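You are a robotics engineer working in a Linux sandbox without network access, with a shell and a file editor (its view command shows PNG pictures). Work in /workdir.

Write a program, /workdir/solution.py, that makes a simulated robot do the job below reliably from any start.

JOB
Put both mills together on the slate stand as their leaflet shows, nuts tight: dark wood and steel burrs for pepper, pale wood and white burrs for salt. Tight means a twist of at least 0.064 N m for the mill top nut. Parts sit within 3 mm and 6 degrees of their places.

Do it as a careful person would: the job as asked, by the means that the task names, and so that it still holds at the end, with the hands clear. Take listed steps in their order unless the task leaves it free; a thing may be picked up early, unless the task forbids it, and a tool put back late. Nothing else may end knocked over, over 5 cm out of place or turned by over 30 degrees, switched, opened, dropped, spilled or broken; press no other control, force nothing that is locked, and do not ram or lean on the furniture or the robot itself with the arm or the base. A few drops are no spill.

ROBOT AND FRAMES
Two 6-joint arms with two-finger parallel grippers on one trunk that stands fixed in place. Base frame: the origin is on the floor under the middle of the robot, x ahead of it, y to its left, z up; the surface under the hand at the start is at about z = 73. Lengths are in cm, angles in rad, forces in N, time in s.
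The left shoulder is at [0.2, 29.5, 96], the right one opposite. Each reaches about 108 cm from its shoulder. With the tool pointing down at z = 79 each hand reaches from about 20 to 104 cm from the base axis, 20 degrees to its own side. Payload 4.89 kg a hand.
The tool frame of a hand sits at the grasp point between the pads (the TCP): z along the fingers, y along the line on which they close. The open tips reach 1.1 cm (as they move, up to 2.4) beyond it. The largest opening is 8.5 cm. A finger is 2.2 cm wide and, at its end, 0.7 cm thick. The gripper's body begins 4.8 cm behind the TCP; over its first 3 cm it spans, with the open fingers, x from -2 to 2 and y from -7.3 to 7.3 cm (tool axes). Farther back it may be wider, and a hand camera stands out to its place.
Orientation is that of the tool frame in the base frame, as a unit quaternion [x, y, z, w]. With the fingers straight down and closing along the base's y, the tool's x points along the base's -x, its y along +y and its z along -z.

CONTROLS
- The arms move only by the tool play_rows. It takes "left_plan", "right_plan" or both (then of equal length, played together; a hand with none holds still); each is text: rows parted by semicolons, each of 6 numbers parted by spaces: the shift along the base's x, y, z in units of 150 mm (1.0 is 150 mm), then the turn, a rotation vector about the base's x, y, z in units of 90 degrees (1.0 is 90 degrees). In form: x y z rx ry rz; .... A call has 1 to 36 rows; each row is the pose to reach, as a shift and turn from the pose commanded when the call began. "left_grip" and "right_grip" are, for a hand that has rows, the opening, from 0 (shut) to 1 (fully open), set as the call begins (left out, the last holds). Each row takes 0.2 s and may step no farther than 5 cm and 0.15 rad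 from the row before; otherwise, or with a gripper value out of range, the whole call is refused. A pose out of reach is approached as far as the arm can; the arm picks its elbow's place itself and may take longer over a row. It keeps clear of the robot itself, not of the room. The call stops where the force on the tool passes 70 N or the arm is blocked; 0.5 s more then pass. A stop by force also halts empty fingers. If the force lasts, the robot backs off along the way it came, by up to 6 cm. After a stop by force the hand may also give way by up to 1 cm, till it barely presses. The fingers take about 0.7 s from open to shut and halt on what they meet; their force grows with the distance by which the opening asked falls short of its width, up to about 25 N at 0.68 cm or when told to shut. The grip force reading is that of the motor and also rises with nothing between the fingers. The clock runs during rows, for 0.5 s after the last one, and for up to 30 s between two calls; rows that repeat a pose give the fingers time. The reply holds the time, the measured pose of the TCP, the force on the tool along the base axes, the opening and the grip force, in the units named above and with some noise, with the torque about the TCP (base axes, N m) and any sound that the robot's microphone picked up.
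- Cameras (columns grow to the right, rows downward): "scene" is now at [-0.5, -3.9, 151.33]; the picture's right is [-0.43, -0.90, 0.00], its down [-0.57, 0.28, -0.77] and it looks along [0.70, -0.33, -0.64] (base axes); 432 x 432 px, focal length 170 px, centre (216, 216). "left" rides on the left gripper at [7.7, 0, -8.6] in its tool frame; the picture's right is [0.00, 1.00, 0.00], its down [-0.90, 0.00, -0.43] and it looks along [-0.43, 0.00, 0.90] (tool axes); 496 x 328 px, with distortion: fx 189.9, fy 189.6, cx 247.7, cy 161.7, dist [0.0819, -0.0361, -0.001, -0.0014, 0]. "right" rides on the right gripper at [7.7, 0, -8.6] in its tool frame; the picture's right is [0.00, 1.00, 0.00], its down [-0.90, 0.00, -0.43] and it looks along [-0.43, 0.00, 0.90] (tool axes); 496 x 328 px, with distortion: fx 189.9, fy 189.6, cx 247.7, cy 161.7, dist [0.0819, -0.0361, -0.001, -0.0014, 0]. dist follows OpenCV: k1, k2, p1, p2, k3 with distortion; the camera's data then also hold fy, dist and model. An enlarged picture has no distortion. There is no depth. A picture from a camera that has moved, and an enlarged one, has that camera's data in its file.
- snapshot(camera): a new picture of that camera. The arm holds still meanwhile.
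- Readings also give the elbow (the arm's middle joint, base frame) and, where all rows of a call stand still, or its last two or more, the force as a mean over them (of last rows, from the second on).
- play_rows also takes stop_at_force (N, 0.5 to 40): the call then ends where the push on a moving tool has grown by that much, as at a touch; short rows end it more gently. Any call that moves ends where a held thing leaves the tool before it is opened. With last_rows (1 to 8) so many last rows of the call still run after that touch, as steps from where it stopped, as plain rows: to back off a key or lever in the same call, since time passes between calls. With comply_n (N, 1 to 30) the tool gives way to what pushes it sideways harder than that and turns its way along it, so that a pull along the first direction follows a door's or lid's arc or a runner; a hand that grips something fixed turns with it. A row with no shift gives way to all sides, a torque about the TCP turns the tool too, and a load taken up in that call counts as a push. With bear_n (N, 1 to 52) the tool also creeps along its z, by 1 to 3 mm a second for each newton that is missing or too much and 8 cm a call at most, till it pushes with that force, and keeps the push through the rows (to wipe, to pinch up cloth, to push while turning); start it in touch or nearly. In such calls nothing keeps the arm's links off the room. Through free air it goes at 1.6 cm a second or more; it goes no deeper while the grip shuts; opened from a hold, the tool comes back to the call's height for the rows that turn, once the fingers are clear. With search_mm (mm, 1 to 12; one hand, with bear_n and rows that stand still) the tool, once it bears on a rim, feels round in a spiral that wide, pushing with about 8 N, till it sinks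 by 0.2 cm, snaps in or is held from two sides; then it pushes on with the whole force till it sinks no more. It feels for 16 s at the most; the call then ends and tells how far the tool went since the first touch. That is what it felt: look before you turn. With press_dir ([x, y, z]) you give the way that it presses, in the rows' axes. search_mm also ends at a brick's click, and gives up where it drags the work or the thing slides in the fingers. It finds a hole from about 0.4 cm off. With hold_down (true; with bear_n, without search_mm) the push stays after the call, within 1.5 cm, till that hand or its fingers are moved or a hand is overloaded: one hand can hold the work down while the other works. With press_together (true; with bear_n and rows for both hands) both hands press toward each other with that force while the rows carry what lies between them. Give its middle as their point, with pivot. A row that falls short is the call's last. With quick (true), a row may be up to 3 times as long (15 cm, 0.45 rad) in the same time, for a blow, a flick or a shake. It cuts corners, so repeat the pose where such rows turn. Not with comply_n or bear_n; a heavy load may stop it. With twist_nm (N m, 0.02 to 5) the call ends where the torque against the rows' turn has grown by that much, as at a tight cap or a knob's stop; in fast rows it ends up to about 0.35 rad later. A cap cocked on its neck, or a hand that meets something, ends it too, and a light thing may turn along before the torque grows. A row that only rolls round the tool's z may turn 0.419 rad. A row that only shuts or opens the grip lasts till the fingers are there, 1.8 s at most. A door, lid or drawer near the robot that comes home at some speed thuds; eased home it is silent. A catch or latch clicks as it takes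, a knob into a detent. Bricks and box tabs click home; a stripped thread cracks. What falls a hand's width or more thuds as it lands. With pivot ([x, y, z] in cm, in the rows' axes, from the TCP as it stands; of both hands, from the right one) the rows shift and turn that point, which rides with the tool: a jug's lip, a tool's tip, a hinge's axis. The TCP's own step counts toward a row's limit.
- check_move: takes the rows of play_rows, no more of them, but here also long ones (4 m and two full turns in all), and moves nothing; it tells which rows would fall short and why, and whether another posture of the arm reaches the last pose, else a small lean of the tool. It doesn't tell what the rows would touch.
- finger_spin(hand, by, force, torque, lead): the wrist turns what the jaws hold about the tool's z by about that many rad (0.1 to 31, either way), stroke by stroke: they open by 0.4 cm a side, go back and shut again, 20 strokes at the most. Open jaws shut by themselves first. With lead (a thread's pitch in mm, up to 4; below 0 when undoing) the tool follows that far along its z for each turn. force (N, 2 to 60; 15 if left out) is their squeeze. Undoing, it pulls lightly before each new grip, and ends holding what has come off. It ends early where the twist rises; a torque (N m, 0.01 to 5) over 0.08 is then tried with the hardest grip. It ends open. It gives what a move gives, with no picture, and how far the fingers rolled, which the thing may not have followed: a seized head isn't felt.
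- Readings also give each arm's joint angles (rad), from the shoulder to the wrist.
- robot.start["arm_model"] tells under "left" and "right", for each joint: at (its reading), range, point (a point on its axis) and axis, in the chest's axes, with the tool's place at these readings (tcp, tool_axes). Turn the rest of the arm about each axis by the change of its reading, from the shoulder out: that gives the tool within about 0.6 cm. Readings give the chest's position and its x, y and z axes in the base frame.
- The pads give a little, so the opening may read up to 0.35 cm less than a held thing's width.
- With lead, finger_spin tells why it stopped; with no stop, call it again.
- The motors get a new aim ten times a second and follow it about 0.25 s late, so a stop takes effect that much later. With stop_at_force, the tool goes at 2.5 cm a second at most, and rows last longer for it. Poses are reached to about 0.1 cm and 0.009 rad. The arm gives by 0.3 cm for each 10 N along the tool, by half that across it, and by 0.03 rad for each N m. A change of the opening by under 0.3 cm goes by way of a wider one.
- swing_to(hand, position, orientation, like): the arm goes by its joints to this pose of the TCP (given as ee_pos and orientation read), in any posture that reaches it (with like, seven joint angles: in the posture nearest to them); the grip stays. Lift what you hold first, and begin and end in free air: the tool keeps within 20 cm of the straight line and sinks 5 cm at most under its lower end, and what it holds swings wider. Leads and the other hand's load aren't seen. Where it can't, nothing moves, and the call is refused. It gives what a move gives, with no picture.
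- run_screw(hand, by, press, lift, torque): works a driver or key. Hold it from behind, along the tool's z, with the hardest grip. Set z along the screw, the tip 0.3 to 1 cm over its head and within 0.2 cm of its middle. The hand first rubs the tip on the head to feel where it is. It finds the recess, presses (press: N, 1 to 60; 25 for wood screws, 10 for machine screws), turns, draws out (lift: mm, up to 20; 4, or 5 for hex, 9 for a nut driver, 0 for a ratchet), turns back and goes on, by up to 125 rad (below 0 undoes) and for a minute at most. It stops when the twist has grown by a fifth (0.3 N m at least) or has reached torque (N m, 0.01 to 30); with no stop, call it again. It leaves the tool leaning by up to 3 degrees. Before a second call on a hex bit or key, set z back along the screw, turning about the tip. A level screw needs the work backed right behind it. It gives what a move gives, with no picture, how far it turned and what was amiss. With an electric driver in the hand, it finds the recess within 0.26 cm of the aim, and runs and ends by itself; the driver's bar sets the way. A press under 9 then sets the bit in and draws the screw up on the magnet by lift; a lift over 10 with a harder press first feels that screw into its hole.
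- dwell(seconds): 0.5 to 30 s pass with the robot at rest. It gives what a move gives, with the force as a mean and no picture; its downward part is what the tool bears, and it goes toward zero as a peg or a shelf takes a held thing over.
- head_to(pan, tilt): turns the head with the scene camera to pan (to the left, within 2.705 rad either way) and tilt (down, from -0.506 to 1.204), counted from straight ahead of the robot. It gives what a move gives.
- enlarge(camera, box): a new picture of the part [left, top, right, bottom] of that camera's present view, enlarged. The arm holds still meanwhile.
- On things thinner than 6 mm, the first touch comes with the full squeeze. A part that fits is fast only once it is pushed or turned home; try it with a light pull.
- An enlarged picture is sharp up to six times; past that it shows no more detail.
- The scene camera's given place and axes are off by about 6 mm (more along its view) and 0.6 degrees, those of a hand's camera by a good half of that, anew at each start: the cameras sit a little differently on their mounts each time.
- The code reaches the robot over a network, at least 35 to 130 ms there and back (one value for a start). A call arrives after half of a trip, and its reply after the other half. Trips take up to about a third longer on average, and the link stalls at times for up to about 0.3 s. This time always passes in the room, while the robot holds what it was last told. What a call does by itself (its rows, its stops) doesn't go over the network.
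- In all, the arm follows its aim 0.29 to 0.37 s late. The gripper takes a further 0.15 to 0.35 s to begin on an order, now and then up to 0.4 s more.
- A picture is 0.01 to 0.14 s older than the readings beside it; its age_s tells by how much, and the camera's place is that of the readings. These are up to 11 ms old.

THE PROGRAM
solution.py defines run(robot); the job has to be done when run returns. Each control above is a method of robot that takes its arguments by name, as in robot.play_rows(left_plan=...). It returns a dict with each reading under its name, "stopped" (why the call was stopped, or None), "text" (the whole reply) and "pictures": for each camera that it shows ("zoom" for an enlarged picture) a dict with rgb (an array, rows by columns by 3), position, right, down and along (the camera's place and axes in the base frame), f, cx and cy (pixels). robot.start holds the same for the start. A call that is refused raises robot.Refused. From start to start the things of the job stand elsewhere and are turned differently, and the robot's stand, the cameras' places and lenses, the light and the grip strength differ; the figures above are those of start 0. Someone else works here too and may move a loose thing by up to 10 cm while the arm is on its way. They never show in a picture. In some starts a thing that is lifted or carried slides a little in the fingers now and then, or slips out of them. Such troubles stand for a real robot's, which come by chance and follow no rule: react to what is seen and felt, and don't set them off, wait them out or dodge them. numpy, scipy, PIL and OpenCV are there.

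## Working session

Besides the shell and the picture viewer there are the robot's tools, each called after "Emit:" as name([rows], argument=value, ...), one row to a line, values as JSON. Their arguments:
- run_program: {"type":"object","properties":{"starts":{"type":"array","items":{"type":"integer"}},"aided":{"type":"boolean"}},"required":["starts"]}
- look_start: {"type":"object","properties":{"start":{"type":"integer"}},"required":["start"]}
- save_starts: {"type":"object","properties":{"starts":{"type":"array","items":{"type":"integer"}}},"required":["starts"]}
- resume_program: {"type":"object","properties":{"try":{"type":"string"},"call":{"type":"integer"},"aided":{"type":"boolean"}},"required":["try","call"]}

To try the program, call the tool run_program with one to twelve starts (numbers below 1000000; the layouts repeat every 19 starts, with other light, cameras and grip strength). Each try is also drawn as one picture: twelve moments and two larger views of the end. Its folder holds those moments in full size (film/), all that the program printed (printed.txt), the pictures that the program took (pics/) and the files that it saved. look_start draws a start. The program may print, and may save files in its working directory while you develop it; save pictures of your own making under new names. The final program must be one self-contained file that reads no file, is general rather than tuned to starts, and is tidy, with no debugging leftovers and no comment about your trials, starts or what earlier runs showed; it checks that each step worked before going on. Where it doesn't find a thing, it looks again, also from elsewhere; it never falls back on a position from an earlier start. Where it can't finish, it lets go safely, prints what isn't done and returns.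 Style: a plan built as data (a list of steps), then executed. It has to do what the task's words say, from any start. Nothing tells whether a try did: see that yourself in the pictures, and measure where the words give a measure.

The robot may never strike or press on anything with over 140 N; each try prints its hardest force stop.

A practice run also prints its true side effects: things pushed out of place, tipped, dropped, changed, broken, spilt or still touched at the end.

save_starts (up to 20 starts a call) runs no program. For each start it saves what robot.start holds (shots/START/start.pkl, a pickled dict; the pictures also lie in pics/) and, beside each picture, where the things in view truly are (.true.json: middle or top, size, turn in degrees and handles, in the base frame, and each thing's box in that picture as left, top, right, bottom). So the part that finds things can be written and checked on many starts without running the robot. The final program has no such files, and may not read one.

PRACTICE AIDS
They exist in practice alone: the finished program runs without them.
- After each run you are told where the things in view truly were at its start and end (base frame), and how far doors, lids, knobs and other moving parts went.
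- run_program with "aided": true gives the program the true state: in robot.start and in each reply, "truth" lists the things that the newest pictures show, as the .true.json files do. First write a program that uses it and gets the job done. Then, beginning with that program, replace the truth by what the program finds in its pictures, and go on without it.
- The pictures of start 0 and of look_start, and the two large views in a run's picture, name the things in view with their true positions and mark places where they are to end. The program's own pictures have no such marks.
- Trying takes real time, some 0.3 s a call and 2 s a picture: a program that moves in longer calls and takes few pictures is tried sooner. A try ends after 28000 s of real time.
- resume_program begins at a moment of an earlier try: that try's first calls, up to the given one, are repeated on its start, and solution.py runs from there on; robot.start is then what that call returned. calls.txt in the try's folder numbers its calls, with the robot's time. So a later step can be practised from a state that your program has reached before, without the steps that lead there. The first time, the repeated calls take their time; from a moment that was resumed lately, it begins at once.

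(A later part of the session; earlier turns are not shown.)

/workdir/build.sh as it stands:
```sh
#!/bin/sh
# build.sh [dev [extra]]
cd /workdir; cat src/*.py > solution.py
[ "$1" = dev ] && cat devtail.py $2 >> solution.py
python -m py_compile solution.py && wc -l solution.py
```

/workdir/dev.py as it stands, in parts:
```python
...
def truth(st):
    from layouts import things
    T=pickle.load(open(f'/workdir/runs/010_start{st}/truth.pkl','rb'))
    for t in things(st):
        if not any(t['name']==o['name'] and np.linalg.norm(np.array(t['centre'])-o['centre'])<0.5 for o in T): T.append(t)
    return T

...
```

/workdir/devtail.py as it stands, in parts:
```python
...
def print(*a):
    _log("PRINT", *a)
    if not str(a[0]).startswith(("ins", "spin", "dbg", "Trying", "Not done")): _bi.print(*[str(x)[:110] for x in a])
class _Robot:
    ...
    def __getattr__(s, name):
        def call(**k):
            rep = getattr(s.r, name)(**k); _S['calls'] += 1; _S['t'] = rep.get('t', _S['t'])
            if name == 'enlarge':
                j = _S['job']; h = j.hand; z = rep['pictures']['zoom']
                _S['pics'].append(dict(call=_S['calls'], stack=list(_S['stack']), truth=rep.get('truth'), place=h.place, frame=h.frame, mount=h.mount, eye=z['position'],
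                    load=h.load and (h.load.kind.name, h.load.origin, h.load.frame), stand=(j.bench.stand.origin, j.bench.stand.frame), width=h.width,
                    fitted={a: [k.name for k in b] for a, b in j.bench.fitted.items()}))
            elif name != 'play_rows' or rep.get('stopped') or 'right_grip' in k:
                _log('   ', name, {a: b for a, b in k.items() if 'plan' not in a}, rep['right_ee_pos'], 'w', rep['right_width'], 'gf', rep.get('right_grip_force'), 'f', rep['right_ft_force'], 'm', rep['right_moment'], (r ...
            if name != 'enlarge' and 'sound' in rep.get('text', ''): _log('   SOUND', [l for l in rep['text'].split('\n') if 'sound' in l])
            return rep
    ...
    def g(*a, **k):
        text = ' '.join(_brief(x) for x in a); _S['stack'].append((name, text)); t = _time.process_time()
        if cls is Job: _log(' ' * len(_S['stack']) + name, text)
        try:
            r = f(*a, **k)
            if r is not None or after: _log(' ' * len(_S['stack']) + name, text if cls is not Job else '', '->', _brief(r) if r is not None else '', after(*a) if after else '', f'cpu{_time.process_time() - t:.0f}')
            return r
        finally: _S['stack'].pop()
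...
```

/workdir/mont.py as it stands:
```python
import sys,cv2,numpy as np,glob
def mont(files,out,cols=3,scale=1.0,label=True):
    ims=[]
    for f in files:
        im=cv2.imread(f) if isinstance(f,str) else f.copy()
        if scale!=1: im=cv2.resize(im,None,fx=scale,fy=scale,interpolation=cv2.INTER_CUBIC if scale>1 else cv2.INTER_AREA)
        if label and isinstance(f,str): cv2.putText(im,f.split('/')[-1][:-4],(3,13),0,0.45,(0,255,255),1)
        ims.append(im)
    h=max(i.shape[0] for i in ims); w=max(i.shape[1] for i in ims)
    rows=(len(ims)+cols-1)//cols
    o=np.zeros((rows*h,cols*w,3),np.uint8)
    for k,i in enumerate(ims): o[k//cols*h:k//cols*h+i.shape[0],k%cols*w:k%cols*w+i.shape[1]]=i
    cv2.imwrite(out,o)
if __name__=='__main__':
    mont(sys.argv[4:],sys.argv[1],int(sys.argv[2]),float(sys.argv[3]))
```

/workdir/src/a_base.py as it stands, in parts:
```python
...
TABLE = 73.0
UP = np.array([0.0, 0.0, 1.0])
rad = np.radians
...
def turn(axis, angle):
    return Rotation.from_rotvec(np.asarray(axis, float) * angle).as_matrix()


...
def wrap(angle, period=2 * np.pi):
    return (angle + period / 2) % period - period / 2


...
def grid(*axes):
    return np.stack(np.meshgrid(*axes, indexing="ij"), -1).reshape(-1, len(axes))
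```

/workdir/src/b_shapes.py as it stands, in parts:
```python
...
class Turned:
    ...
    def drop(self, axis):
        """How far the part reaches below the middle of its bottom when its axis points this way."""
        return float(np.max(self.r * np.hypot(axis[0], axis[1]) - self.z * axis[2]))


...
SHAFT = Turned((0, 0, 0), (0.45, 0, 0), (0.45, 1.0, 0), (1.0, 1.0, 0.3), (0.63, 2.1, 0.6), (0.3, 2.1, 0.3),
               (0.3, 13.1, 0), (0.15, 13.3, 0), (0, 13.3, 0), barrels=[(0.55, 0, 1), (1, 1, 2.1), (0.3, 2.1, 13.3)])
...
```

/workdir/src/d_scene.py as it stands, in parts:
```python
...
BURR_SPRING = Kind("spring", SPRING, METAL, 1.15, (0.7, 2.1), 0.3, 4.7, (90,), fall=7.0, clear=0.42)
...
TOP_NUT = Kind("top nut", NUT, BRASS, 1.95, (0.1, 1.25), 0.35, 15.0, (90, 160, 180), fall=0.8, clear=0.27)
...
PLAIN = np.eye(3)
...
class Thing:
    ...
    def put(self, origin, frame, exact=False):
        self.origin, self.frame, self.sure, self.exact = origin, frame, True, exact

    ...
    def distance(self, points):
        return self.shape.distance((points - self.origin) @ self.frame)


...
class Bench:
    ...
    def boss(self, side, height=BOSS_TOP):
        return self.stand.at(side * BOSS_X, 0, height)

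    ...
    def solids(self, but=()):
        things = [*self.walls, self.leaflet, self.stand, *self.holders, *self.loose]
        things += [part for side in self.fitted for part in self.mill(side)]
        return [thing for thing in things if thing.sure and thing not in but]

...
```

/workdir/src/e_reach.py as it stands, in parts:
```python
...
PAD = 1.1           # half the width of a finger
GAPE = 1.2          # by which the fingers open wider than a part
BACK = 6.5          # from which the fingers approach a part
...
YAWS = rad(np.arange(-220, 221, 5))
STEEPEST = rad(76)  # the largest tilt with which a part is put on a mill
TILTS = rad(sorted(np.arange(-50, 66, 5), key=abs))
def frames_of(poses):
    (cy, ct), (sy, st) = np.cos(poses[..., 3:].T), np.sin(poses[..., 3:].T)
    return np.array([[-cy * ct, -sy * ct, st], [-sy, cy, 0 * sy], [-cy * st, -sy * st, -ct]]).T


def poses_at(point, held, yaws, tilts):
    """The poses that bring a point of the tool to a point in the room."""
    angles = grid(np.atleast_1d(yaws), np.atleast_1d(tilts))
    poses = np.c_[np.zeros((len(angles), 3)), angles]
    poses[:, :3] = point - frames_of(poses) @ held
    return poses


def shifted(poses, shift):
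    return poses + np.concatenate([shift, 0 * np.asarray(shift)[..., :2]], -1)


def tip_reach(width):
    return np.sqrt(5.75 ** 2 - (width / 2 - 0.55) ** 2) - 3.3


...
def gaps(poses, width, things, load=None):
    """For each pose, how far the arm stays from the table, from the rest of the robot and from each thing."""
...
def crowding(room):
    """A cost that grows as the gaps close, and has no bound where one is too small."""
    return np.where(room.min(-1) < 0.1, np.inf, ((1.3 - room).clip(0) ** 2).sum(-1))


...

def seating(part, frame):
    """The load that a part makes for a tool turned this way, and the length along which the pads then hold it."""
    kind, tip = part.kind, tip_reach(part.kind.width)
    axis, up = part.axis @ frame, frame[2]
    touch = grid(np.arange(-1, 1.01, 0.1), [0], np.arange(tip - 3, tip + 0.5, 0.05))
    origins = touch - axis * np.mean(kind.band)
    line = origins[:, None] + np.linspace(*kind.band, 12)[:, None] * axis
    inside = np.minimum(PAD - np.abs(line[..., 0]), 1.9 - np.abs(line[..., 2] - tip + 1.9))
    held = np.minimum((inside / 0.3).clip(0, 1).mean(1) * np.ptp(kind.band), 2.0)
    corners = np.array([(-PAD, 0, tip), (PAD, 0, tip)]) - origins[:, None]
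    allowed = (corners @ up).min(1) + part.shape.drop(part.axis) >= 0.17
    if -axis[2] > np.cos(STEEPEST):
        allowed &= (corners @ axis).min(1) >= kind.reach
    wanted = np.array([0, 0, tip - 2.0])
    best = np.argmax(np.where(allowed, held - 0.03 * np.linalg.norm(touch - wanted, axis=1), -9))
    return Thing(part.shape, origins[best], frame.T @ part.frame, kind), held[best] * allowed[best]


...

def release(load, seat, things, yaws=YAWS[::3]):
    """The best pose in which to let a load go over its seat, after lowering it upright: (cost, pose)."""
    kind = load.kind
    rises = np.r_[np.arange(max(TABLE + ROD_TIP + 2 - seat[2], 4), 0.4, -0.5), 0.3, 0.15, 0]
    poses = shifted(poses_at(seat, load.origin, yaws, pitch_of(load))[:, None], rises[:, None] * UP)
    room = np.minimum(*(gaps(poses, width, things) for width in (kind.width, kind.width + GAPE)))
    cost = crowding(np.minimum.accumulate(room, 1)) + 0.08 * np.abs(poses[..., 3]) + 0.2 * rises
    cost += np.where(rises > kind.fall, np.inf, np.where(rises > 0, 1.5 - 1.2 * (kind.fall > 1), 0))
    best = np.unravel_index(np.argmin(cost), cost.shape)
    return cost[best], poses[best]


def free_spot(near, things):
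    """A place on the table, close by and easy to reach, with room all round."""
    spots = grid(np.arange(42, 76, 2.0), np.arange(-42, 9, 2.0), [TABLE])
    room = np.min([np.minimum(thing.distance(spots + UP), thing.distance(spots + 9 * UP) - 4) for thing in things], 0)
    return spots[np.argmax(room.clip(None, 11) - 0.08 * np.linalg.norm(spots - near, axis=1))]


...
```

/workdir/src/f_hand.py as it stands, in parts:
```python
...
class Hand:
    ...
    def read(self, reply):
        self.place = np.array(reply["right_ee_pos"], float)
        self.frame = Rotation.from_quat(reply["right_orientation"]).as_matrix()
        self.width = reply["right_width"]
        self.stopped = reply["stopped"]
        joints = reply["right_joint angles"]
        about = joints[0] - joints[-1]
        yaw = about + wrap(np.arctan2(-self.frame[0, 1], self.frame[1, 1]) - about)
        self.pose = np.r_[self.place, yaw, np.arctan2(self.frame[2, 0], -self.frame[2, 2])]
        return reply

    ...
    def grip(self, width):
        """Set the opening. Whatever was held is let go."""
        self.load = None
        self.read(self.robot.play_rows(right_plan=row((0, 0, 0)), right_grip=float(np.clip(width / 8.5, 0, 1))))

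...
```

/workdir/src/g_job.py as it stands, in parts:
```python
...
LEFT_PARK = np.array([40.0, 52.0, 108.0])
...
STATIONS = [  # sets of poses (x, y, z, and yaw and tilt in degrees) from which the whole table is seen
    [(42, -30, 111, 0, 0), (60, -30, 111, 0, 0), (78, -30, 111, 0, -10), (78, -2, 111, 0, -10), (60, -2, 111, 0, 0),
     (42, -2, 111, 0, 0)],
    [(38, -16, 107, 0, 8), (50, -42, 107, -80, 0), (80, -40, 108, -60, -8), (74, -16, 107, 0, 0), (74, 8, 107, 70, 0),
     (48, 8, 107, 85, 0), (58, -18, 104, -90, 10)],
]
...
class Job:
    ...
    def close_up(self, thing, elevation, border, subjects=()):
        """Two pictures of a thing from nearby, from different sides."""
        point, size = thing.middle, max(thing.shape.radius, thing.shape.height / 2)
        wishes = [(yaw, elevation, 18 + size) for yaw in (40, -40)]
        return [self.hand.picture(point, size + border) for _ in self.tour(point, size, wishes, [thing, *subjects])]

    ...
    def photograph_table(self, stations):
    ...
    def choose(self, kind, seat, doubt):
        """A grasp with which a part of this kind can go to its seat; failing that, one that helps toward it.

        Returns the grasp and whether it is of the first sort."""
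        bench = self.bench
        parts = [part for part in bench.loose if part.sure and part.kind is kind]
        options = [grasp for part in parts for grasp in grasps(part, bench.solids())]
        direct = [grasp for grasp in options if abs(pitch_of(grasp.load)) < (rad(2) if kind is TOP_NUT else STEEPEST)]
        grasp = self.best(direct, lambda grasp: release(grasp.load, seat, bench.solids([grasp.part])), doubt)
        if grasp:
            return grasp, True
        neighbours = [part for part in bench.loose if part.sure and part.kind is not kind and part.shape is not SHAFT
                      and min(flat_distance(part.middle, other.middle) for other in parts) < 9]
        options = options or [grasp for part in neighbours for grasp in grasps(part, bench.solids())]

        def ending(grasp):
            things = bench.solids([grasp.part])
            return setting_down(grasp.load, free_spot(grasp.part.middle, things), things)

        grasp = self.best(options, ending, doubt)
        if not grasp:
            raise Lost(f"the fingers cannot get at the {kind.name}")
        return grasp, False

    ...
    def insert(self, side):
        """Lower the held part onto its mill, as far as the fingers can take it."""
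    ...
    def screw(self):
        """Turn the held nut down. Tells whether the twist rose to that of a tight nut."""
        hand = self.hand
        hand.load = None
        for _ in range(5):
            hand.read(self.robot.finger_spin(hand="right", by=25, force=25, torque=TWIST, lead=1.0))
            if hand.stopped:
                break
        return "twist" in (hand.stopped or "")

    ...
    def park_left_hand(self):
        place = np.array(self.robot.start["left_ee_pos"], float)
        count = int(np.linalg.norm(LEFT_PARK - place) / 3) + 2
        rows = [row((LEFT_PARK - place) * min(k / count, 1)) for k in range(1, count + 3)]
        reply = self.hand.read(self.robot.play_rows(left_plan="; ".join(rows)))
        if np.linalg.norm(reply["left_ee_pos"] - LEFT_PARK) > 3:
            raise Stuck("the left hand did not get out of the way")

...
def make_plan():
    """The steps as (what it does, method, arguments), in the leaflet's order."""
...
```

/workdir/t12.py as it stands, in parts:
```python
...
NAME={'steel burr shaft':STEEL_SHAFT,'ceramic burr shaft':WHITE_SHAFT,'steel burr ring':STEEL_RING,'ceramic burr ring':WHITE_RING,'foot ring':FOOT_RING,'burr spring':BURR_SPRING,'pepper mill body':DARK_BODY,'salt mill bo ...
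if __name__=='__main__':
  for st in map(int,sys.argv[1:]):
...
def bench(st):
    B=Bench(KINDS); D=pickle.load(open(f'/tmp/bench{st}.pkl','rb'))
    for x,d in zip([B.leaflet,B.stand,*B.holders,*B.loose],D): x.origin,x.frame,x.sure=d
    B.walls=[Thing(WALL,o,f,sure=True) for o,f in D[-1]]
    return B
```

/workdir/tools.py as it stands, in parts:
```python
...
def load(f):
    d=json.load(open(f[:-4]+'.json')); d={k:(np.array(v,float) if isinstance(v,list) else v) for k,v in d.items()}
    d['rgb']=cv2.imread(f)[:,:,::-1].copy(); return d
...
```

```bash
cd /workdir && ls /tmp/bench*.pkl && cat > t19.py <<'EOF'
# mock robot: checks the planner and the job logic on the saved benches
from t12 import *
class Fake:
    class Refused(Exception): pass
    def __init__(s,st):
        s.start=pickle.load(open(f'shots/{st}/start.pkl','rb')); s.p=np.array(s.start['right_ee_pos'],float); s.R=Rotation.from_quat(s.start['right_orientation']).as_matrix(); s.w=8.5; s.yaw=0.; s.job=None; s.t=0; s.held=None; s.calls=0
    def rep(s,stopped=None):
        y=np.arctan2(-s.R[0,1],s.R[1,1]); s.yaw+=wrap(y-s.yaw)
        return {'right_ee_pos':s.p.copy(),'right_orientation':Rotation.from_matrix(s.R).as_quat(),'right_width':s.w,'stopped':stopped,'right_joint angles':[s.yaw,0,0,0,0,0,0],'left_ee_pos':LEFT_PARK,'right_ft_force':[0,0,0],'right_moment':[0,0,0],'text':''}
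    def play_rows(s,right_plan=None,left_plan=None,right_grip=None,**k):
        s.calls+=1
        if right_plan:
            rows=np.array([r.split() for r in right_plan.split(';')],float); assert len(rows)<=36,len(rows)
            d=np.diff(np.r_[np.zeros((1,6)),rows],axis=0); assert np.linalg.norm(d[:,:3],axis=1).max()*15<5
            Rs=Rotation.from_rotvec(np.r_[np.zeros((1,3)),rows[:,3:]]*np.pi/2); assert (Rs[1:]*Rs[:-1].inv()).magnitude().max()<0.15
            R0=s.R
            for r in rows:
                s.R=turn(r[3:]*np.pi/2,1)@R0; s.rep()
            s.p=s.p+rows[-1,:3]*15; s.t+=0.2*len(rows)+0.6
        if right_grip is not None:
            w=right_grip*8.5; s.w=w+0.6 if w<s.w and s.closing else w; s.closing=False
        return s.rep()
    closing=False
    def finger_spin(s,**k): s.w+=0.8; return s.rep('the twist')
def test(st):
    R=Fake(st); J=Job(R); B=J.bench=bench(st); B.fitted={-1:[],1:[]}; out=[]
    for p in B.loose:
        if not p.sure: p.put(np.array([50.,0,73]),PLAIN)
    J.hand.picture=lambda *a:None
    def stays(*a): R.closing=a[0].kind is not None; return True
    B.stays=stays
    J.seated=lambda part,side:(J.close_up(Thing(part.shape,B.boss(side,part.kind.seat),B.stand.frame,part.kind),42,1.5,[B.stand]),True)[1]
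    J.examine=lambda p:(out.append('EXAMINE'),J.close_up(p,52,2.2))
    t0=J.take
    def take(g): out.append(f'{g.part.kind.name[:12]} c{g.cost:.1f} y{np.degrees(g.pose[3]):.0f} t{np.degrees(g.pose[4]):.0f}'+('V' if g.back[2]==1 and g.pose[4] else '')); t0(g)
    J.take=take; t=time.time()
    J.hand.enlarge=lambda b:None; J.photograph_table(STATIONS[0]); J.photograph_table(STATIONS[1])
    for p in B.loose:
        n=len(J.close_up(p,52,2.2))
        if n<2: out.append(f'VIEWS {n} {p.kind.name}')
    for what,m,a in make_plan()[2:]:
        try: m(J,*a)
        except Stuck as e: out.append(f'FAIL {what} {e}'); break
    _p(st,round(time.time()-t),'simt',round(R.t),R.calls,'; '.join(o for o in out if not o.endswith('t0') or 'FAIL' in o))
import builtins
_p=builtins.print
import dev
dev.print=lambda *a:None if a[0] in('ins',) else _p(*a)
if __name__=='__main__':
  for st in map(int,sys.argv[1:]): test(st)
EOF
export OMP_NUM_THREADS=1; (python t19.py 0 1 2 3 4 5 > /tmp/a.txt 2>&1 &  python t19.py 6 7 8 9 10 11 > /tmp/b.txt 2>&1; wait); cat /tmp/a.txt /tmp/b.txt
```

```text
/tmp/bench0.pkl
/tmp/bench1.pkl
/tmp/bench10.pkl
/tmp/bench11.pkl
/tmp/bench2.pkl
/tmp/bench3.pkl
/tmp/bench4.pkl
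/tmp/bench5.pkl
/tmp/bench6.pkl
/tmp/bench7.pkl
/tmp/bench8.pkl
/tmp/bench9.pkl
0 106 simt 899 317 foot ring c1.4 y20 t5; spring c2.2 y-75 t-30; spring c2.3 y96 t15; dark body c2.0 y0 t-25; pale body c2.0 y-35 t-25; top bearing c1.9 y-70 t-15; top nut c2.2 y70 t20; EXAMINE
1 116 simt 829 297 dark body c2.0 y0 t-25; pale body c2.0 y20 t25; pale head c1.7 y-50 t-15
2 111 simt 848 297 white burr r c2.5 y10 t30; spring c2.0 y-35 t-25; dark body c2.0 y0 t-25; pale body c2.0 y5 t25; pale head c2.3 y-75 t-30
3 91 simt 875 316 spring c2.2 y0 t25; dark body c2.0 y0 t-25; pale body c2.0 y-20 t-25; pale head c1.7 y-50 t-15; top nut c2.8 y-90 t-30; EXAMINE
4 67 simt 829 302 dark body c2.0 y0 t-25; pale body c2.1 y-80 t-25; top bearing c3.8 y-90 t-45; pale head c3.6 y-45 t-20V
5 82 simt 859 305 foot ring c2.0 y-60 t-20; dark body c2.0 y0 t-25; pale body c2.0 y15 t25; top bearing c1.6 y-75 t-5; pale head c1.6 y0 t15
6 64 simt 475 166 FAIL fit the spring of the salt mill the fingers cannot get at the spring
7 112 simt 848 305 foot ring c1.4 y-20 t-5; white burr r c2.5 y45 t30; dark body c2.0 y0 t-25; pale body c2.0 y-55 t-25; top bearing c1.5 y0 t10
8 119 simt 909 325 steel burr r c1.6 y0 t-5; spring c1.6 y5 t10; dark body c2.0 y0 t25; pale body c2.0 y0 t25; top nut c2.2 y-60 t-20; EXAMINE
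9 102 simt 880 315 dark body c2.0 y0 t-25; pale body c2.0 y0 t-25; dark head c1.3 y15 t5; pale head c1.8 y-85 t-15
10 76 simt 876 314 spring c1.3 y40 t5; dark body c2.0 y0 t-25; pale body c2.0 y-55 t-25; top bearing c1.6 y-30 t-10; pale head c1.4 y0 t10
11 87 simt 920 328 spring c2.0 y35 t25; dark body c2.0 y0 t25; pale body c2.1 y-75 t-25; pale head c1.4 y0 t10
```

```bash
cd /workdir && cat > /tmp/q.py <<'EOF'
import sys; sys.path.insert(0,'/workdir')
from t12 import *
for st in (6,0,3,8):
    B=bench(st); print(st,[(w.origin,w.yaw) for w in B.walls],B.leaflet.origin,np.degrees(B.leaflet.yaw),B.stand.origin,np.degrees(B.stand.yaw),[(h.origin,np.degrees(h.yaw)) for h in B.holders])
    for p in B.loose:
        if p.kind in (BURR_SPRING,TOP_NUT):
            print('  ',p.kind.name,p.middle,p.axis, [(getattr(t.kind,'name','x'),round(float(t.distance(p.middle)),1)) for t in B.solids([p]) if t.distance(p.middle)<7])
EOF
OMP_NUM_THREADS=1 python /tmp/q.py; ls shots/6/pics
```

```text
6 [(array([ 57.9, -60.6,  73. ]), 0.0)] [ 82.875 -27.6    73.   ] -1.7851408268259414 [ 66.225 -22.763  73.   ] -100.0286094970136 [(array([ 77.925, -32.813,  73.   ]), np.float64(89.84165005577763)), (array([ 77.438, -12.75 ,  73.   ]), np.float64(-88.6138833519259))]
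   spring [ 65.188 -37.225  74.1  ] [0. 0. 1.] [('x', 5.2)]
   spring [ 73.812 -59.2    74.1  ] [0. 0. 1.] [('x', 1.4)]
   top nut [ 43.062 -27.325  73.8  ] [0. 0. 1.] []
   top nut [ 45.65  -18.138  73.8  ] [0. 0. 1.] [('white burr ring', 4.3)]
0 [(array([ 62.1, -60.6,  73. ]), 0.0)] [ 82.65 -18.9   73.  ] 0.0 [ 66.45 -23.25  73.  ] -95.46285206706487 [(array([ 78.188, -35.1  ,  73.   ]), np.float64(90.46529162018528)), (array([78.038, -7.988, 73.   ]), np.float64(-85.22776670385177))]
   spring [ 51.763 -56.238  74.1  ] [0. 0. 1.] [('x', 4.3), ('top bearing', 6.5)]
   spring [55.738 13.244 73.57 ] [-0.102  0.995  0.   ] []
   top nut [ 68.375 -49.825  73.8  ] [0. 0. 1.] []
   top nut [ 49.325 -23.088  73.8  ] [0. 0. 1.] [('white burr ring', 5.6)]
3 [(array([ 74.1, -70.2,  73. ]), 0.0)] [ 86.4   -28.575  73.   ] -2.785140826825941 [ 68.175 -32.213  73.   ] -86.1942781005973 [(array([ 78.525, -41.925,  73.   ]), np.float64(86.4652916201853)), (array([ 81.713, -23.7  ,  73.   ]), np.float64(-90.15834994422238))]
   spring [63.838 -4.788 74.1  ] [0. 0. 1.] []
   spring [ 77.487 -29.013  74.1  ] [0. 0. 1.] [('x', 4.7), ('x', 5.3), ('x', 2.2), ('steel burr shaft', 3.7)]
   top nut [ 57.275 -67.45   73.8  ] [0. 0. 1.] [('x', 2.7)]
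   top nut [ 69.763 -10.788  73.8  ] [0. 0. 1.] []
8 [(array([ 55.2, -65.7,  73. ]), 0.0)] [ 82.425 -36.6    73.   ] 3.0000000000000004 [ 64.463 -28.013  73.   ] -89.73142603353246 [(array([ 76.688, -37.2  ,  73.   ]), np.float64(90.15834994422235)), (array([ 75.338, -19.688,  73.   ]), np.float64(-86.1485917317406))]
   spring [ 61.663 -45.138  74.1  ] [0. 0. 1.] []
   spring [ 72.688 -36.475  74.1  ] [0. 0. 1.] [('x', 3.4), ('x', 2.0), ('white burr shaft', 4.0)]
   top nut [ 47.788 -60.775  73.8  ] [0. 0. 1.] [('x', 4.9)]
   top nut [51.8    0.687 73.8  ] [0. 0. 1.] []
000_left.json
000_left.png
000_left.true.json
000_right.json
000_right.png
000_right.true.json
000_scene.json
000_scene.png
000_scene.true.json
```

```bash
cd /workdir && cat > /tmp/q.py <<'EOF'
import sys; sys.path.insert(0,'/workdir')
from t12 import *
B=bench(6); p=[p for p in B.loose if p.kind is BURR_SPRING][1]
print([t for t in truth(6) if 'spring' in t['name']])
for yaw,tilt in [(-90,-50),(-90,-45),(-90,-40),(-90,-30),(90,50),(90,55),(90,60),(90,65)]:
    F=frames_of(np.r_[0,0,0,rad(yaw),rad(tilt)]); load,held=seating(p,F)
    pose=poses_at(p.origin,load.origin,rad(yaw),rad(tilt))
    print(yaw,tilt,held,load.origin+load.axis*1.4,tip_reach(1.15),gaps(pose,1.15,B.walls),gaps(pose,2.35,B.walls))
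EOF
OMP_NUM_THREADS=1 python /tmp/q.py
```

```text
[{'name': 'burr spring', 'centre': [65.2, -37.2, 74.1], 'size': [1.2, 1.1, 2.2], 'yaw': -11.0, 'tilt': 0, 'foot_top_z': [73.0, 75.2]}, {'name': 'burr spring', 'centre': [73.9, -59.3, 74.1], 'size': [1.2, 1.1, 2.2], 'yaw': 59.0, 'tilt': 0, 'foot_top_z': [73.0, 75.2]}]
-90 -50 1.3859101238176117 [0.3 0.  1.7] 2.4499456519170684 [[-0.055 50.612 -0.124]] [[-0.055 50.612 -0.098]]
-90 -45 1.382509820676995 [0.3 0.  1.7] 2.4499456519170684 [[ 0.304 50.612 -0.17 ]] [[ 0.328 50.612 -0.146]]
-90 -40 1.3805744840297758 [0.4  0.   1.65] 2.4499456519170684 [[ 0.337 50.612 -0.313]] [[ 0.363 50.612 -0.291]]
-90 -30 1.380555555555556 [0.5  0.   1.55] 2.4499456519170684 [[ 0.321 50.612 -2.559]] [[ 0.35  50.612 -2.559]]
90 50 1.3859101238176117 [-0.3  0.   1.7] 2.4499456519170684 [[ 0.305 50.612 -0.124]] [[ 0.327 50.612 -0.098]]
90 55 1.371453054610219 [-0.3  0.   1.7] 2.4499456519170684 [[ 0.314 50.612 -0.067]] [[ 0.334 50.612 -0.04 ]]
90 60 1.3805555555555546 [-0.2   0.    1.85] 2.4499456519170684 [[ 0.321 50.612  0.18 ]] [[ 0.338 50.612  0.21 ]]
90 65 1.386616213528912 [-0.2  0.   1.8] 2.4499456519170684 [[ 0.146 50.612  0.211]] [[ 0.146 50.612  0.242]]
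```

```bash
cd /workdir && cat >> /tmp/q.py <<'EOF'
for yaw,tilt in [(90,60),(85,60),(70,60),(-90,-45)]:
    F=frames_of(np.r_[0,0,0,rad(yaw),rad(tilt)]); load,held=seating(p,F)
    pose=poses_at(p.origin,load.origin,rad(yaw),rad(tilt))
    S=B.solids([p]); g=gaps(pose,1.15,S)[0]; print(yaw,tilt,[(getattr(t.kind,'name','x'),t.origin,round(x,2)) for t,x in zip(S,g[2:]) if x<1.3])
EOF
OMP_NUM_THREADS=1 python /tmp/q.py | tail -4
```

```text
90 60 [('x', array([ 57.9, -60.6,  73. ]), np.float64(0.18)), ('pale body', array([ 71.675, -45.1  ,  73.   ]), np.float64(-3.34))]
85 60 [('x', array([ 57.9, -60.6,  73. ]), np.float64(0.07)), ('white burr shaft', array([ 77.972, -29.388,  73.6  ]), np.float64(1.21)), ('pale body', array([ 71.675, -45.1  ,  73.   ]), np.float64(-2.74))]
70 60 [('x', array([ 57.9, -60.6,  73. ]), np.float64(-0.19)), ('pale body', array([ 71.675, -45.1  ,  73.   ]), np.float64(-0.37))]
-90 -45 [('x', array([ 57.9, -60.6,  73. ]), np.float64(-0.17)), ('pale body', array([ 71.675, -45.1  ,  73.   ]), np.float64(-3.34))]
```

```bash
cd /workdir && python - <<'EOF'
import re
p='src/e_reach.py'; s=open(p).read()
a=s.index('def seating(part, frame):'); b=s.index('def release(')
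s=s[:a]+'''def seating(part, frame, depth):
    """The load that a part makes for a tool turned this way, and the length along which the pads then hold it.

    The fingers reach at most by depth past the place where they grip."""
    kind, tip = part.kind, tip_reach(part.kind.width)
    axis, up = part.axis @ frame, frame[2]
    touch = grid(np.arange(-1, 1.01, 0.1), [0], np.arange(tip - depth, tip + 0.5, 0.05))
    origins = touch - axis * np.mean(kind.band)
    line = origins[:, None] + np.linspace(*kind.band, 12)[:, None] * axis
    inside = np.minimum(PAD - np.abs(line[..., 0]), 1.9 - np.abs(line[..., 2] - tip + 1.9))
    held = np.minimum((inside / 0.3).clip(0, 1).mean(1) * np.ptp(kind.band), 2.0)
    corners = np.array([(-PAD, 0, tip), (PAD, 0, tip)]) - origins[:, None]
    allowed = (corners @ up).min(1) + part.shape.drop(part.axis) >= 0.17
    if -axis[2] > np.cos(STEEPEST):
        allowed &= (corners @ axis).min(1) >= kind.reach
    wanted = np.array([0, 0, tip - 2.0])
    best = np.argmax(np.where(allowed, held - 0.03 * np.linalg.norm(touch - wanted, axis=1), -9))
    return Thing(part.shape, origins[best], frame.T @ part.frame, kind), held[best] * allowed[best]


def pitch_of(load):
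    """The tilt of the tool at which its load stands upright."""
    return float(np.arctan2(load.axis[0], -load.axis[2]))


@dataclass
class Grasp:
    cost: float
    part: Thing
    load: Thing
    pose: np.ndarray
    back: np.ndarray  # the direction from which the fingers come


def clearest(part, load, yaws, tilt, things):
    """The least crowded way of taking a part as this load, coming along the fingers or from above."""
    width = part.kind.width
    poses = poses_at(part.origin, load.origin, yaws, tilt)
    cost = 0.3 * crowding(gaps(poses, width, [thing for thing in things if thing is not part]))
    poses, cost = poses[np.isfinite(cost)], cost[np.isfinite(cost)]
    if not len(poses):
        return None
    backs = np.stack([-frames_of(poses)[..., 2], np.tile(UP, (len(poses), 1))])
    ways = shifted(poses[:, None], backs[:, :, None] * np.linspace(0, BACK, 5)[:, None])
    room = gaps(ways, width + GAPE, things)[..., 1:]
    cost = cost + crowding(room.min(2)) + 0.08 * np.abs(poses[:, 3]) + np.array([[0], [0.3]])
    cost[:, room[1, :, :3].min((1, 2)) < 0.05] = np.inf
    way, best = np.unravel_index(np.argmin(cost), cost.shape)
    load.frame = frames_of(poses[best]).T @ part.frame
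    return Grasp(cost[way, best], part, load, poses[best], backs[way, best]) if np.isfinite(cost[way, best]) else None


def grasps(part, things):
    """For each way of holding a part, the best way of taking it so. Fingertips alone are tried where it is crowded."""
    level = abs(part.axis[2]) > 0.995
    sides = [YAWS] if level else [np.arctan2(part.axis[1], part.axis[0]) + np.pi * np.array(k) for k in ((0, -2, 2), (-1, 1))]
    for tilt, yaws in itertools.product(TILTS, sides):
        for depth, price in ((3.0, 0.0), (0.35, 0.4)):
            load, held = seating(part, frames_of(np.r_[0, 0, 0, yaws[0], tilt]), depth)
            grasp = held > 0.25 and clearest(part, load, yaws, tilt, things)
            if grasp:
                roomy = grasp.cost < 1.8
                grasp.cost += price + 2 * abs(tilt) + 0.4 / held
                yield grasp
                if roomy:
                    break


def in_the_way(part, bench):
    """The loose parts that keep the fingers from this one."""
    movable = [other for other in bench.loose if other.sure and other is not part and other.shape is not SHAFT]
    grasp = min(grasps(part, bench.solids(movable)), key=lambda grasp: grasp.cost, default=None)
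    if not grasp:
        return []
    way = shifted(grasp.pose, np.linspace(0, BACK, 5)[:, None] * grasp.back)
    return [other for other, gap in zip(movable, gaps(way, part.kind.width + GAPE, movable).min(0)[2:]) if gap < 0.5]


'''+s[b:]
s=s.replace("np.arange(-42, 9, 2.0), [TABLE])","np.arange(-36, 9, 2.0), [TABLE])")
open(p,'w').write(s)
p='src/g_job.py'; s=open(p).read()
a=s.index('        neighbours = [part'); b=s.index('        def ending(grasp):')
s=s[:a]+'''        if not options:
            options = [grasp for part in parts for other in in_the_way(part, bench) for grasp in grasps(other, bench.solids())]

'''+s[b:]
open(p,'w').write(s)
EOF
export OMP_NUM_THREADS=1; (python t19.py 0 3 4  > /tmp/a.txt 2>&1 &  python t19.py 6 8 2 > /tmp/b.txt 2>&1; wait); cat /tmp/a.txt /tmp/b.txt
```

```text
0 88 simt 897 316 foot ring c1.4 y20 t5; spring c2.2 y-75 t-30; spring c2.3 y96 t15; dark body c2.0 y0 t-25; pale body c2.0 y-35 t-25; top bearing c1.9 y-70 t-15; top nut c2.2 y70 t20; EXAMINE
3 95 simt 876 316 spring c2.2 y0 t25; dark body c2.0 y0 t-25; pale body c2.0 y-20 t-25; pale head c1.7 y-50 t-15; top nut c2.8 y-90 t-30; EXAMINE
4 77 simt 830 302 dark body c2.0 y0 t-25; pale body c2.1 y-80 t-25; top bearing c3.8 y-90 t-45; pale head c3.5 y-50 t-20V
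6 89 simt 901 320 pale body c1.5 y-45 t-10; EXAMINE; spring c4.4 y-90 t-40; dark body c2.0 y0 t-25; pale body c2.0 y0 t-25; top bearing c1.8 y50 t15; pale head c1.3 y-15 t-5
8 92 simt 901 323 steel burr r c1.6 y0 t-5; spring c1.6 y5 t10; dark body c2.0 y0 t25; pale body c2.0 y0 t25; top nut c2.2 y-60 t-20; EXAMINE
2 89 simt 848 297 white burr r c2.5 y10 t30; spring c2.0 y-35 t-25; dark body c2.0 y0 t-25; pale body c2.0 y5 t25; pale head c2.3 y-75 t-30
```

```bash
cd /workdir && ./build.sh dev && df -h /workdir | tail -1 && du -sh runs/012_start5
```

```text
1584 solution.py
/dev/vda        252G  1.8G   80G   3% /
51M	runs/012_start5
```

Emit:
run_program(starts=[0,1,3,4,6,7,9,11,13,15,16,18], aided=true)

```text
start 0: the simulator could not run this start; take another

start 1: the simulator could not run this start; take another

start 3: the simulator could not run this start; take another

start 4: the simulator could not run this start; take another

start 6: the program ran to its end; ended at 5740 s after 2018 calls; force stops 0; side effects: mill pair leaflet is still touched; picture: runs/013_start6/film.png
truly, at the start (base frame, cm): slate mill stand middle [66.2, -22.8, 74.6], turned -100.0 degrees; foot ring middle [54.0, -33.6, 73.8], turned 174.0 degrees; steel burr shaft middle [77.5, -16.3, 80.3], turned -89.0 degrees; steel burr ring middle [75.0, 4.3, 73.6], turned 9.0 degrees; burr spring middle [65.2, -37.2, 74.1], turned -11.0 degrees; pepper mill body middle [77.7, 15.8, 76.8], turned 124.0 degrees; top bearing middle [71.4, -2.9, 73.8], turned 111.0 degrees; pepper mill head middle [44.5, -5.8, 74.7], turned -39.0 degrees; foot ring middle [60.8, -5.2, 73.8], turned -165.0 degrees; ceramic burr shaft middle [77.9, -29.4, 80.3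], turned -90.0 degrees; ceramic burr ring middle [51.3, -16.0, 73.6], turned 95.0 degrees; burr spring middle [73.9, -59.3, 74.1], turned 59.0 degrees; salt mill body middle [71.7, -45.1, 76.8], turned -99.0 degrees; top bearing middle [38.4, -50.9, 73.8], turned -18.0 degrees; salt mill head middle [53.9, -44.4, 74.7], turned -16.0 degrees; mill top nut middle [45.6, -18.2, 73.8], turned -7.0 degrees
truly, at the end (base frame, cm): slate mill stand middle [66.2, -22.8, 74.6], turned -100.0 degrees; foot ring middle [65.5, -27.3, 76.2], turned 178.0 degrees; steel burr shaft middle [67.1, -18.2, 82.2], turned -103.0 degrees; steel burr ring middle [67.1, -18.3, 77.1], turned 19.0 degrees; burr spring middle [58.4, -37.1, 74.1], turned -11.0 degrees; pepper mill body middle [77.7, 15.8, 76.8], turned 124.0 degrees; top bearing middle [71.4, -2.9, 73.8], turned 111.0 degrees; pepper mill head middle [44.5, -5.8, 74.7], turned -39.0 degrees; foot ring middle [67.1, -18.3, 76.2], turned -161.0 degrees; ceramic burr shaft middle [65.4, -27.3, 82.2], turned -100.0 degrees; ceramic burr ring middle [65.4, -27.4, 77.1], turned 87.0 degrees; burr spring middle [73.9, -59.3, 74.1], turned 59.0 degrees; salt mill body middle [71.7, -45.1, 76.8], turned -99.0 degrees; top bearing middle [38.4, -50.9, 73.8], turned -18.0 degrees; salt mill head middle [53.9, -44.4, 74.7], turned -16.0 degrees; mill top nut middle [45.6, -18.2, 73.8], turned -7.0 degrees
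Could not fit the spring of the pepper mill: the arm did not reach its pose.

start 7: the program ran to its end; ended at 425 s after 188 calls; force stops 1, the hardest at 79 N; side effects: mill pair leaflet is still touched; picture: runs/013_start7/film.png
truly, at the start (base frame, cm): slate mill stand middle [56.4, -25.7, 74.6], turned -90.0 degrees; foot ring middle [42.9, -19.9, 73.8], turned 74.0 degrees; steel burr shaft middle [65.1, -27.3, 80.3], turned -94.0 degrees; steel burr ring middle [64.1, -41.0, 73.6], turned 41.0 degrees; burr spring middle [48.6, -24.3, 74.1], turned 148.0 degrees; pepper mill body middle [56.5, -10.8, 76.8], turned -121.0 degrees; top bearing middle [47.3, -29.5, 73.8], turned -85.0 degrees; pepper mill head middle [47.5, -2.0, 74.7], turned 82.0 degrees; foot ring middle [48.7, -52.7, 73.8], turned -71.0 degrees; ceramic burr shaft middle [73.2, -38.2, 80.3], turned -89.0 degrees; ceramic burr ring middle [40.6, -60.2, 73.6], turned 158.0 degrees; burr spring middle [56.4, -46.4, 74.1], turned 88.0 degrees; salt mill body middle [66.3, -57.4, 76.8], turned 7.0 degrees; top bearing middle [36.2, -30.1, 73.8], turned 62.0 degrees; salt mill head middle [49.0, -44.5, 74.7], turned 119.0 degrees; mill top nut middle [69.7, -9.8, 73.8], turned 64.0 degrees
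truly, at the end (base frame, cm): slate mill stand middle [56.4, -25.7, 74.6], turned -90.0 degrees; foot ring middle [42.9, -19.9, 73.8], turned 74.0 degrees; steel burr shaft middle [65.1, -27.3, 80.3], turned -94.0 degrees; steel burr ring middle [64.1, -41.0, 73.6], turned 41.0 degrees; burr spring middle [48.6, -24.3, 74.1], turned 148.0 degrees; pepper mill body middle [56.5, -10.8, 76.8], turned -121.0 degrees; top bearing middle [47.3, -29.5, 73.8], turned -85.0 degrees; pepper mill head middle [47.5, -2.0, 74.7], turned 82.0 degrees; foot ring middle [48.7, -52.7, 73.8], turned -71.0 degrees; ceramic burr shaft middle [73.2, -38.2, 80.3], turned -89.0 degrees; ceramic burr ring middle [40.6, -60.2, 73.6], turned 158.0 degrees; burr spring middle [56.4, -46.4, 74.1], turned 88.0 degrees; salt mill body middle [66.3, -57.4, 76.8], turned 7.0 degrees; top bearing middle [36.2, -30.1, 73.8], turned 62.0 degrees; salt mill head middle [49.0, -44.5, 74.7], turned 119.0 degrees; mill top nut middle [69.7, -9.8, 73.8], turned 64.0 degrees
  return _methods._mean(a, axis=axis, dtype=dtype,
  ret = ret.dtype.type(ret / rcount)
Could not find the stand and the parts: a move was cut short (stopped in row 12 (right hand): the force on the

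start 9: the simulator could not run this start; take another

start 11: the simulator could not run this start; take another

start 13: the simulator could not run this start; take another

start 15: the simulator could not run this start; take another

start 16: the simulator could not run this start; take another

start 18: the simulator could not run this start; take another
```

```bash
cd /workdir && ls runs | tail -14; for d in runs/013*; do echo $d $(ls $d) $(wc -l < $d/log.txt); done; free -m; dmesg 2>/dev/null | tail -5; ps aux --sort=-rss | head -8
```

```text
012_start2
012_start5
013_start0
013_start1
013_start11
013_start13
013_start15
013_start16
013_start18
013_start3
013_start4
013_start6
013_start7
013_start9
runs/013_start0 log.txt pics printed.txt solution.py 9
runs/013_start1 log.txt pics printed.txt solution.py 9
runs/013_start11 log.txt pics printed.txt solution.py 9
runs/013_start13 log.txt pics printed.txt solution.py 9
runs/013_start15 log.txt pics printed.txt solution.py 9
runs/013_start16 log.txt pics printed.txt solution.py 9
runs/013_start18 log.txt pics printed.txt solution.py 10
runs/013_start3 log.txt pics printed.txt solution.py 9
runs/013_start4 log.txt pics printed.txt solution.py 9
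runs/013_start6 calls.txt film film.png log.txt pics pics.pkl printed.txt solution.py 1042
runs/013_start7 calls.txt film film.png log.txt pics pics.pkl printed.txt solution.py 55
runs/013_start9 log.txt pics printed.txt solution.py 9
               total        used        free      shared  buff/cache   available
Mem:            3987         286        3792          13          64        3700
Swap:              0           0           0
USER       PID %CPU %MEM    VSZ   RSS TTY      STAT START   TIME COMMAND
root         1  0.5  0.3  67908 13200 ?        S<Ll 16:23   2:28 /process_api --firecracker-init --addr 0.0.0.0:2024 --max-ws-buffer-size 32768 --block-local-connections --log-vsock-port 5002 --control-vsock-port 5001 --listen-vsock-port 2024 --tcp-readiness-only --auth-required
agent    18649  0.0  0.1   7112  4228 ?        R    23:51   0:00 ps aux --sort=-rss
agent      446  0.0  0.0   6100  3384 ?        Ss   16:24   0:00 bash /dev/fd/3
agent    18604  0.0  0.0   6100  3376 ?        S    23:51   0:00 bash /dev/fd/3
agent    18650  0.0  0.0   7696  3280 ?        S    23:51   0:00 head -8
agent    18605  4.3  0.0   5840  3148 ?        S    23:51   0:00 bash /dev/fd/3
```

```bash
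cd /workdir && cat runs/013_start7/log.txt | cut -c1-260 | tail -60
```

```text
[0 t0]  park_left_hand 
[1 t5]  survey 
[1 t5]   photograph_table  list6
[2 t6]     play_rows {'right_grip': 1.0} [37.93, -41.29, 108.19] w 8.5 gf 0.0 f [-0.5, -0.8, 0.8] m [-0.02, 0.0, -0.04]  {}
[45 t28]   photograph_table  -> list36  cpu1
[45 t28]   find_room  list36 ->  [array([ 59.4, -65.1,  73. ]), array([99.3, 17.4, 73. ]), array([ 77.93, -34.28,  73.  ])] cpu5
[45 t28]   photograph_table  list7
[46 t40]     play_rows {'right_grip': 1.0} [41.94, -2.06, 111.03] w 8.5 gf 0.1 f [-0.3, -1.0, 0.4] m [0.02, 0.02, 0.0]  {}
[100 t83]   photograph_table  -> list42  cpu1
[100 t83]   find_room  list42 ->  [array([ 62.7, -65.1,  73. ]), array([99.3,  0.6, 73. ]), array([ 16.95, -38.7 ,  73.  ])] cpu4
[100 t83]   measure_stand 
[100 t83]    calibrate  list5
[118 t130]   find_room  list42 ->  [array([ 61.8, -65.7,  73. ]), array([99.6,  0.3, 73. ]), array([ 16.2 , -36.45,  73.  ])] cpu3
[118 t130]   _search  list14 upright inf  list42 -> list110  cpu27
[118 t130]   _accept  list14 list12 -> list11  cpu0
[118 t130]   examine  <steel burr shaft [ 65.05 -27.38  80.25] z1.00>
[124 t180]    inspect  <steel burr shaft [ 65.05 -27.38  80.25] z1.00> (, ) ->  <steel burr shaft [ 65.09 -27.34  80.25] z1.00> cpu0
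[124 t180]   examine  <top nut [ 57.88 -38.84  73.8 ] z1.00>
[131 t204]    inspect  <top nut [ 57.88 -38.84  73.8 ] z1.00> (, ) ->  <top nut [ 57.88 -38.91  73.8 ] z1.00> cpu1
[131 t204]   examine  <steel burr ring [ 64.14 -40.94  73.6 ] z1.00>
[136 t218]    inspect  <steel burr ring [ 64.14 -40.94  73.6 ] z1.00> (, ) ->  <steel burr ring [ 64.1  -41.03  73.6 ] z1.00> cpu1
[136 t218]   examine  <pale head [ 48.95 -44.43  74.7 ] z1.00>
[143 t246]    inspect  <pale head [ 48.95 -44.43  74.7 ] z1.00> (, ) ->  <pale head [ 48.97 -44.54  74.7 ] z1.00> cpu1
[143 t246]   examine  <foot ring [ 48.73 -52.56  73.78] z1.00>
[150 t273]    inspect  <foot ring [ 48.73 -52.56  73.78] z1.00> (, ) ->  <foot ring [ 48.71 -52.69  73.78] z1.00> cpu1
[150 t273]   examine  <pale body [ 66.24 -57.29  76.8 ] z1.00>
[156 t291]    inspect  <pale body [ 66.24 -57.29  76.8 ] z1.00> (, ) ->  <pale body [ 66.31 -57.4   76.8 ] z1.00> cpu1
[156 t291]   examine  <white burr shaft [ 73.15 -38.24  80.25] z1.00>
[161 t306]    inspect  <white burr shaft [ 73.15 -38.24  80.25] z1.00> (, ) ->  <white burr shaft [ 73.23 -38.22  80.25] z1.00> cpu0
[161 t306]   examine  <top nut [69.61 -9.85 73.8 ] z1.00>
[167 t324]    inspect  <top nut [69.61 -9.85 73.8 ] z1.00> (, ) ->  <top nut [69.63 -9.78 73.8 ] z1.00> cpu1
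[167 t324]   examine  <dark body [ 56.56 -10.83  76.8 ] z1.00>
[174 t345]    inspect  <dark body [ 56.56 -10.83  76.8 ] z1.00> (, ) ->  <dark body [ 56.49 -10.84  76.8 ] z1.00> cpu1
[174 t345]   examine  <dark head [47.49 -1.98 74.7 ] z1.00>
[182 t374]    inspect  <dark head [47.49 -1.98 74.7 ] z1.00> (, ) ->  <dark head [47.43 -1.99 74.7 ] z1.00> cpu1
[182 t374]   examine  <white burr ring [ 40.55 -60.06  73.6 ] z1.00>
[182 t374]    inspect  <white burr ring [ 40.55 -60.06  73.6 ] z1.00> () ->  <white burr ring [ 40.55 -60.06  73.6 ] z1.00> cpu0
[182 t374]   _accept  list14 ((0.9934675889647445, white burr ring, [ 48.65 -53.05  73.  ], )) -> ()  cpu0
[182 t374]   _search  (<white burr ring [ 40.55 -60.06  73.6 ] z1.00>) lying 14  list42 -> list12  cpu4
[182 t374]   _accept  (<white burr ring [ 40.55 -60.06  73.6 ] z1.00>) ((1.481924132345169, white burr ring, [ 40.55 -60.06  73.  ], ), (1.293773888699162, white burr ring, [ 40.47 -60.1   74.2 ], )) -> (<white burr ring [ 40.55 -60.06  73.6 ] z1.00>)  cpu0
[182 t374]   examine  <white burr ring [ 40.55 -60.06  73.6 ] z1.00>
[182 t374]    inspect  <white burr ring [ 40.55 -60.06  73.6 ] z1.00> () ->  <white burr ring [ 40.55 -60.06  73.6 ] z1.00> cpu0
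[182 t374]   _accept  (<white burr ring [ 40.55 -60.06  73.6 ] z1.00>) () -> ()  cpu0
[182 t374]   _accept  () () -> ()  cpu0
[182 t374]   _search  (<white burr ring [ 40.55 -60.06  73.6 ] z1.00>) on top 14  list42 -> list12  cpu1
[182 t374]   _accept  (<white burr ring [ 40.55 -60.06  73.6 ] z1.00>) () -> ()  cpu0
[182 t374]   _accept  () () -> ()  cpu0
[182 t374]   _search  (<top bearing None z0.00>, <foot ring None z0.00>, <white burr ring [ 40.55 -60.06  73.6 ] z1.00>, <top bearing None z0.00>) lying inf  list42 -> list36  cpu190
[182 t374]   _accept  (<top bearing None z0.00>, <foot ring None z0.00>, <white burr ring [ 40.55 -60.06  73.6 ] z1.00>, <top bearing None z0.00>) list10 -> (<white burr ring [ 40.55 -60.06  73.6 ] z1.00>, <top bearing [ 96.58 -33.44  74.48] z0.41>, <foot ring
[182 t374]   examine  <foot ring [ 79.04 -14.55  75.5 ] z0.00>
[187 t418]    inspect  <foot ring [ 79.04 -14.55  75.5 ] z0.00> (, ) ->  <foot ring [ 79.04 -14.55  75.5 ] z0.00> cpu1
[187 t418]   examine  <top bearing [ 96.58 -33.44  74.48] z0.41>
[188 t425]     play_rows {} [89.65, -36.95, 91.34] w 8.44 gf 0.0 f [-4.4, 2.6, 3.0] m [-0.08, -0.16, 0.0] stopped in row 12 (right hand): the force on the tool passed its limit at 79 N (the readings are from after the stop); the command {}
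[188 t425] PRINT Could not find the stand and the parts: a move was cut short (stopped in row 12 (right hand): the force on the tool passed its limit at 79 N (the readings are from after the stop); the commanded pose is now the measured one).
[188 t425] PRINT Not done: find the stand and the parts; fit the foot ring of the pepper mill; fit the foot ring of the salt mill; fit the steel burr shaft of the pepper mill; fit the white burr shaft of the salt mill; fit the steel burr ring of the pepper mil
```

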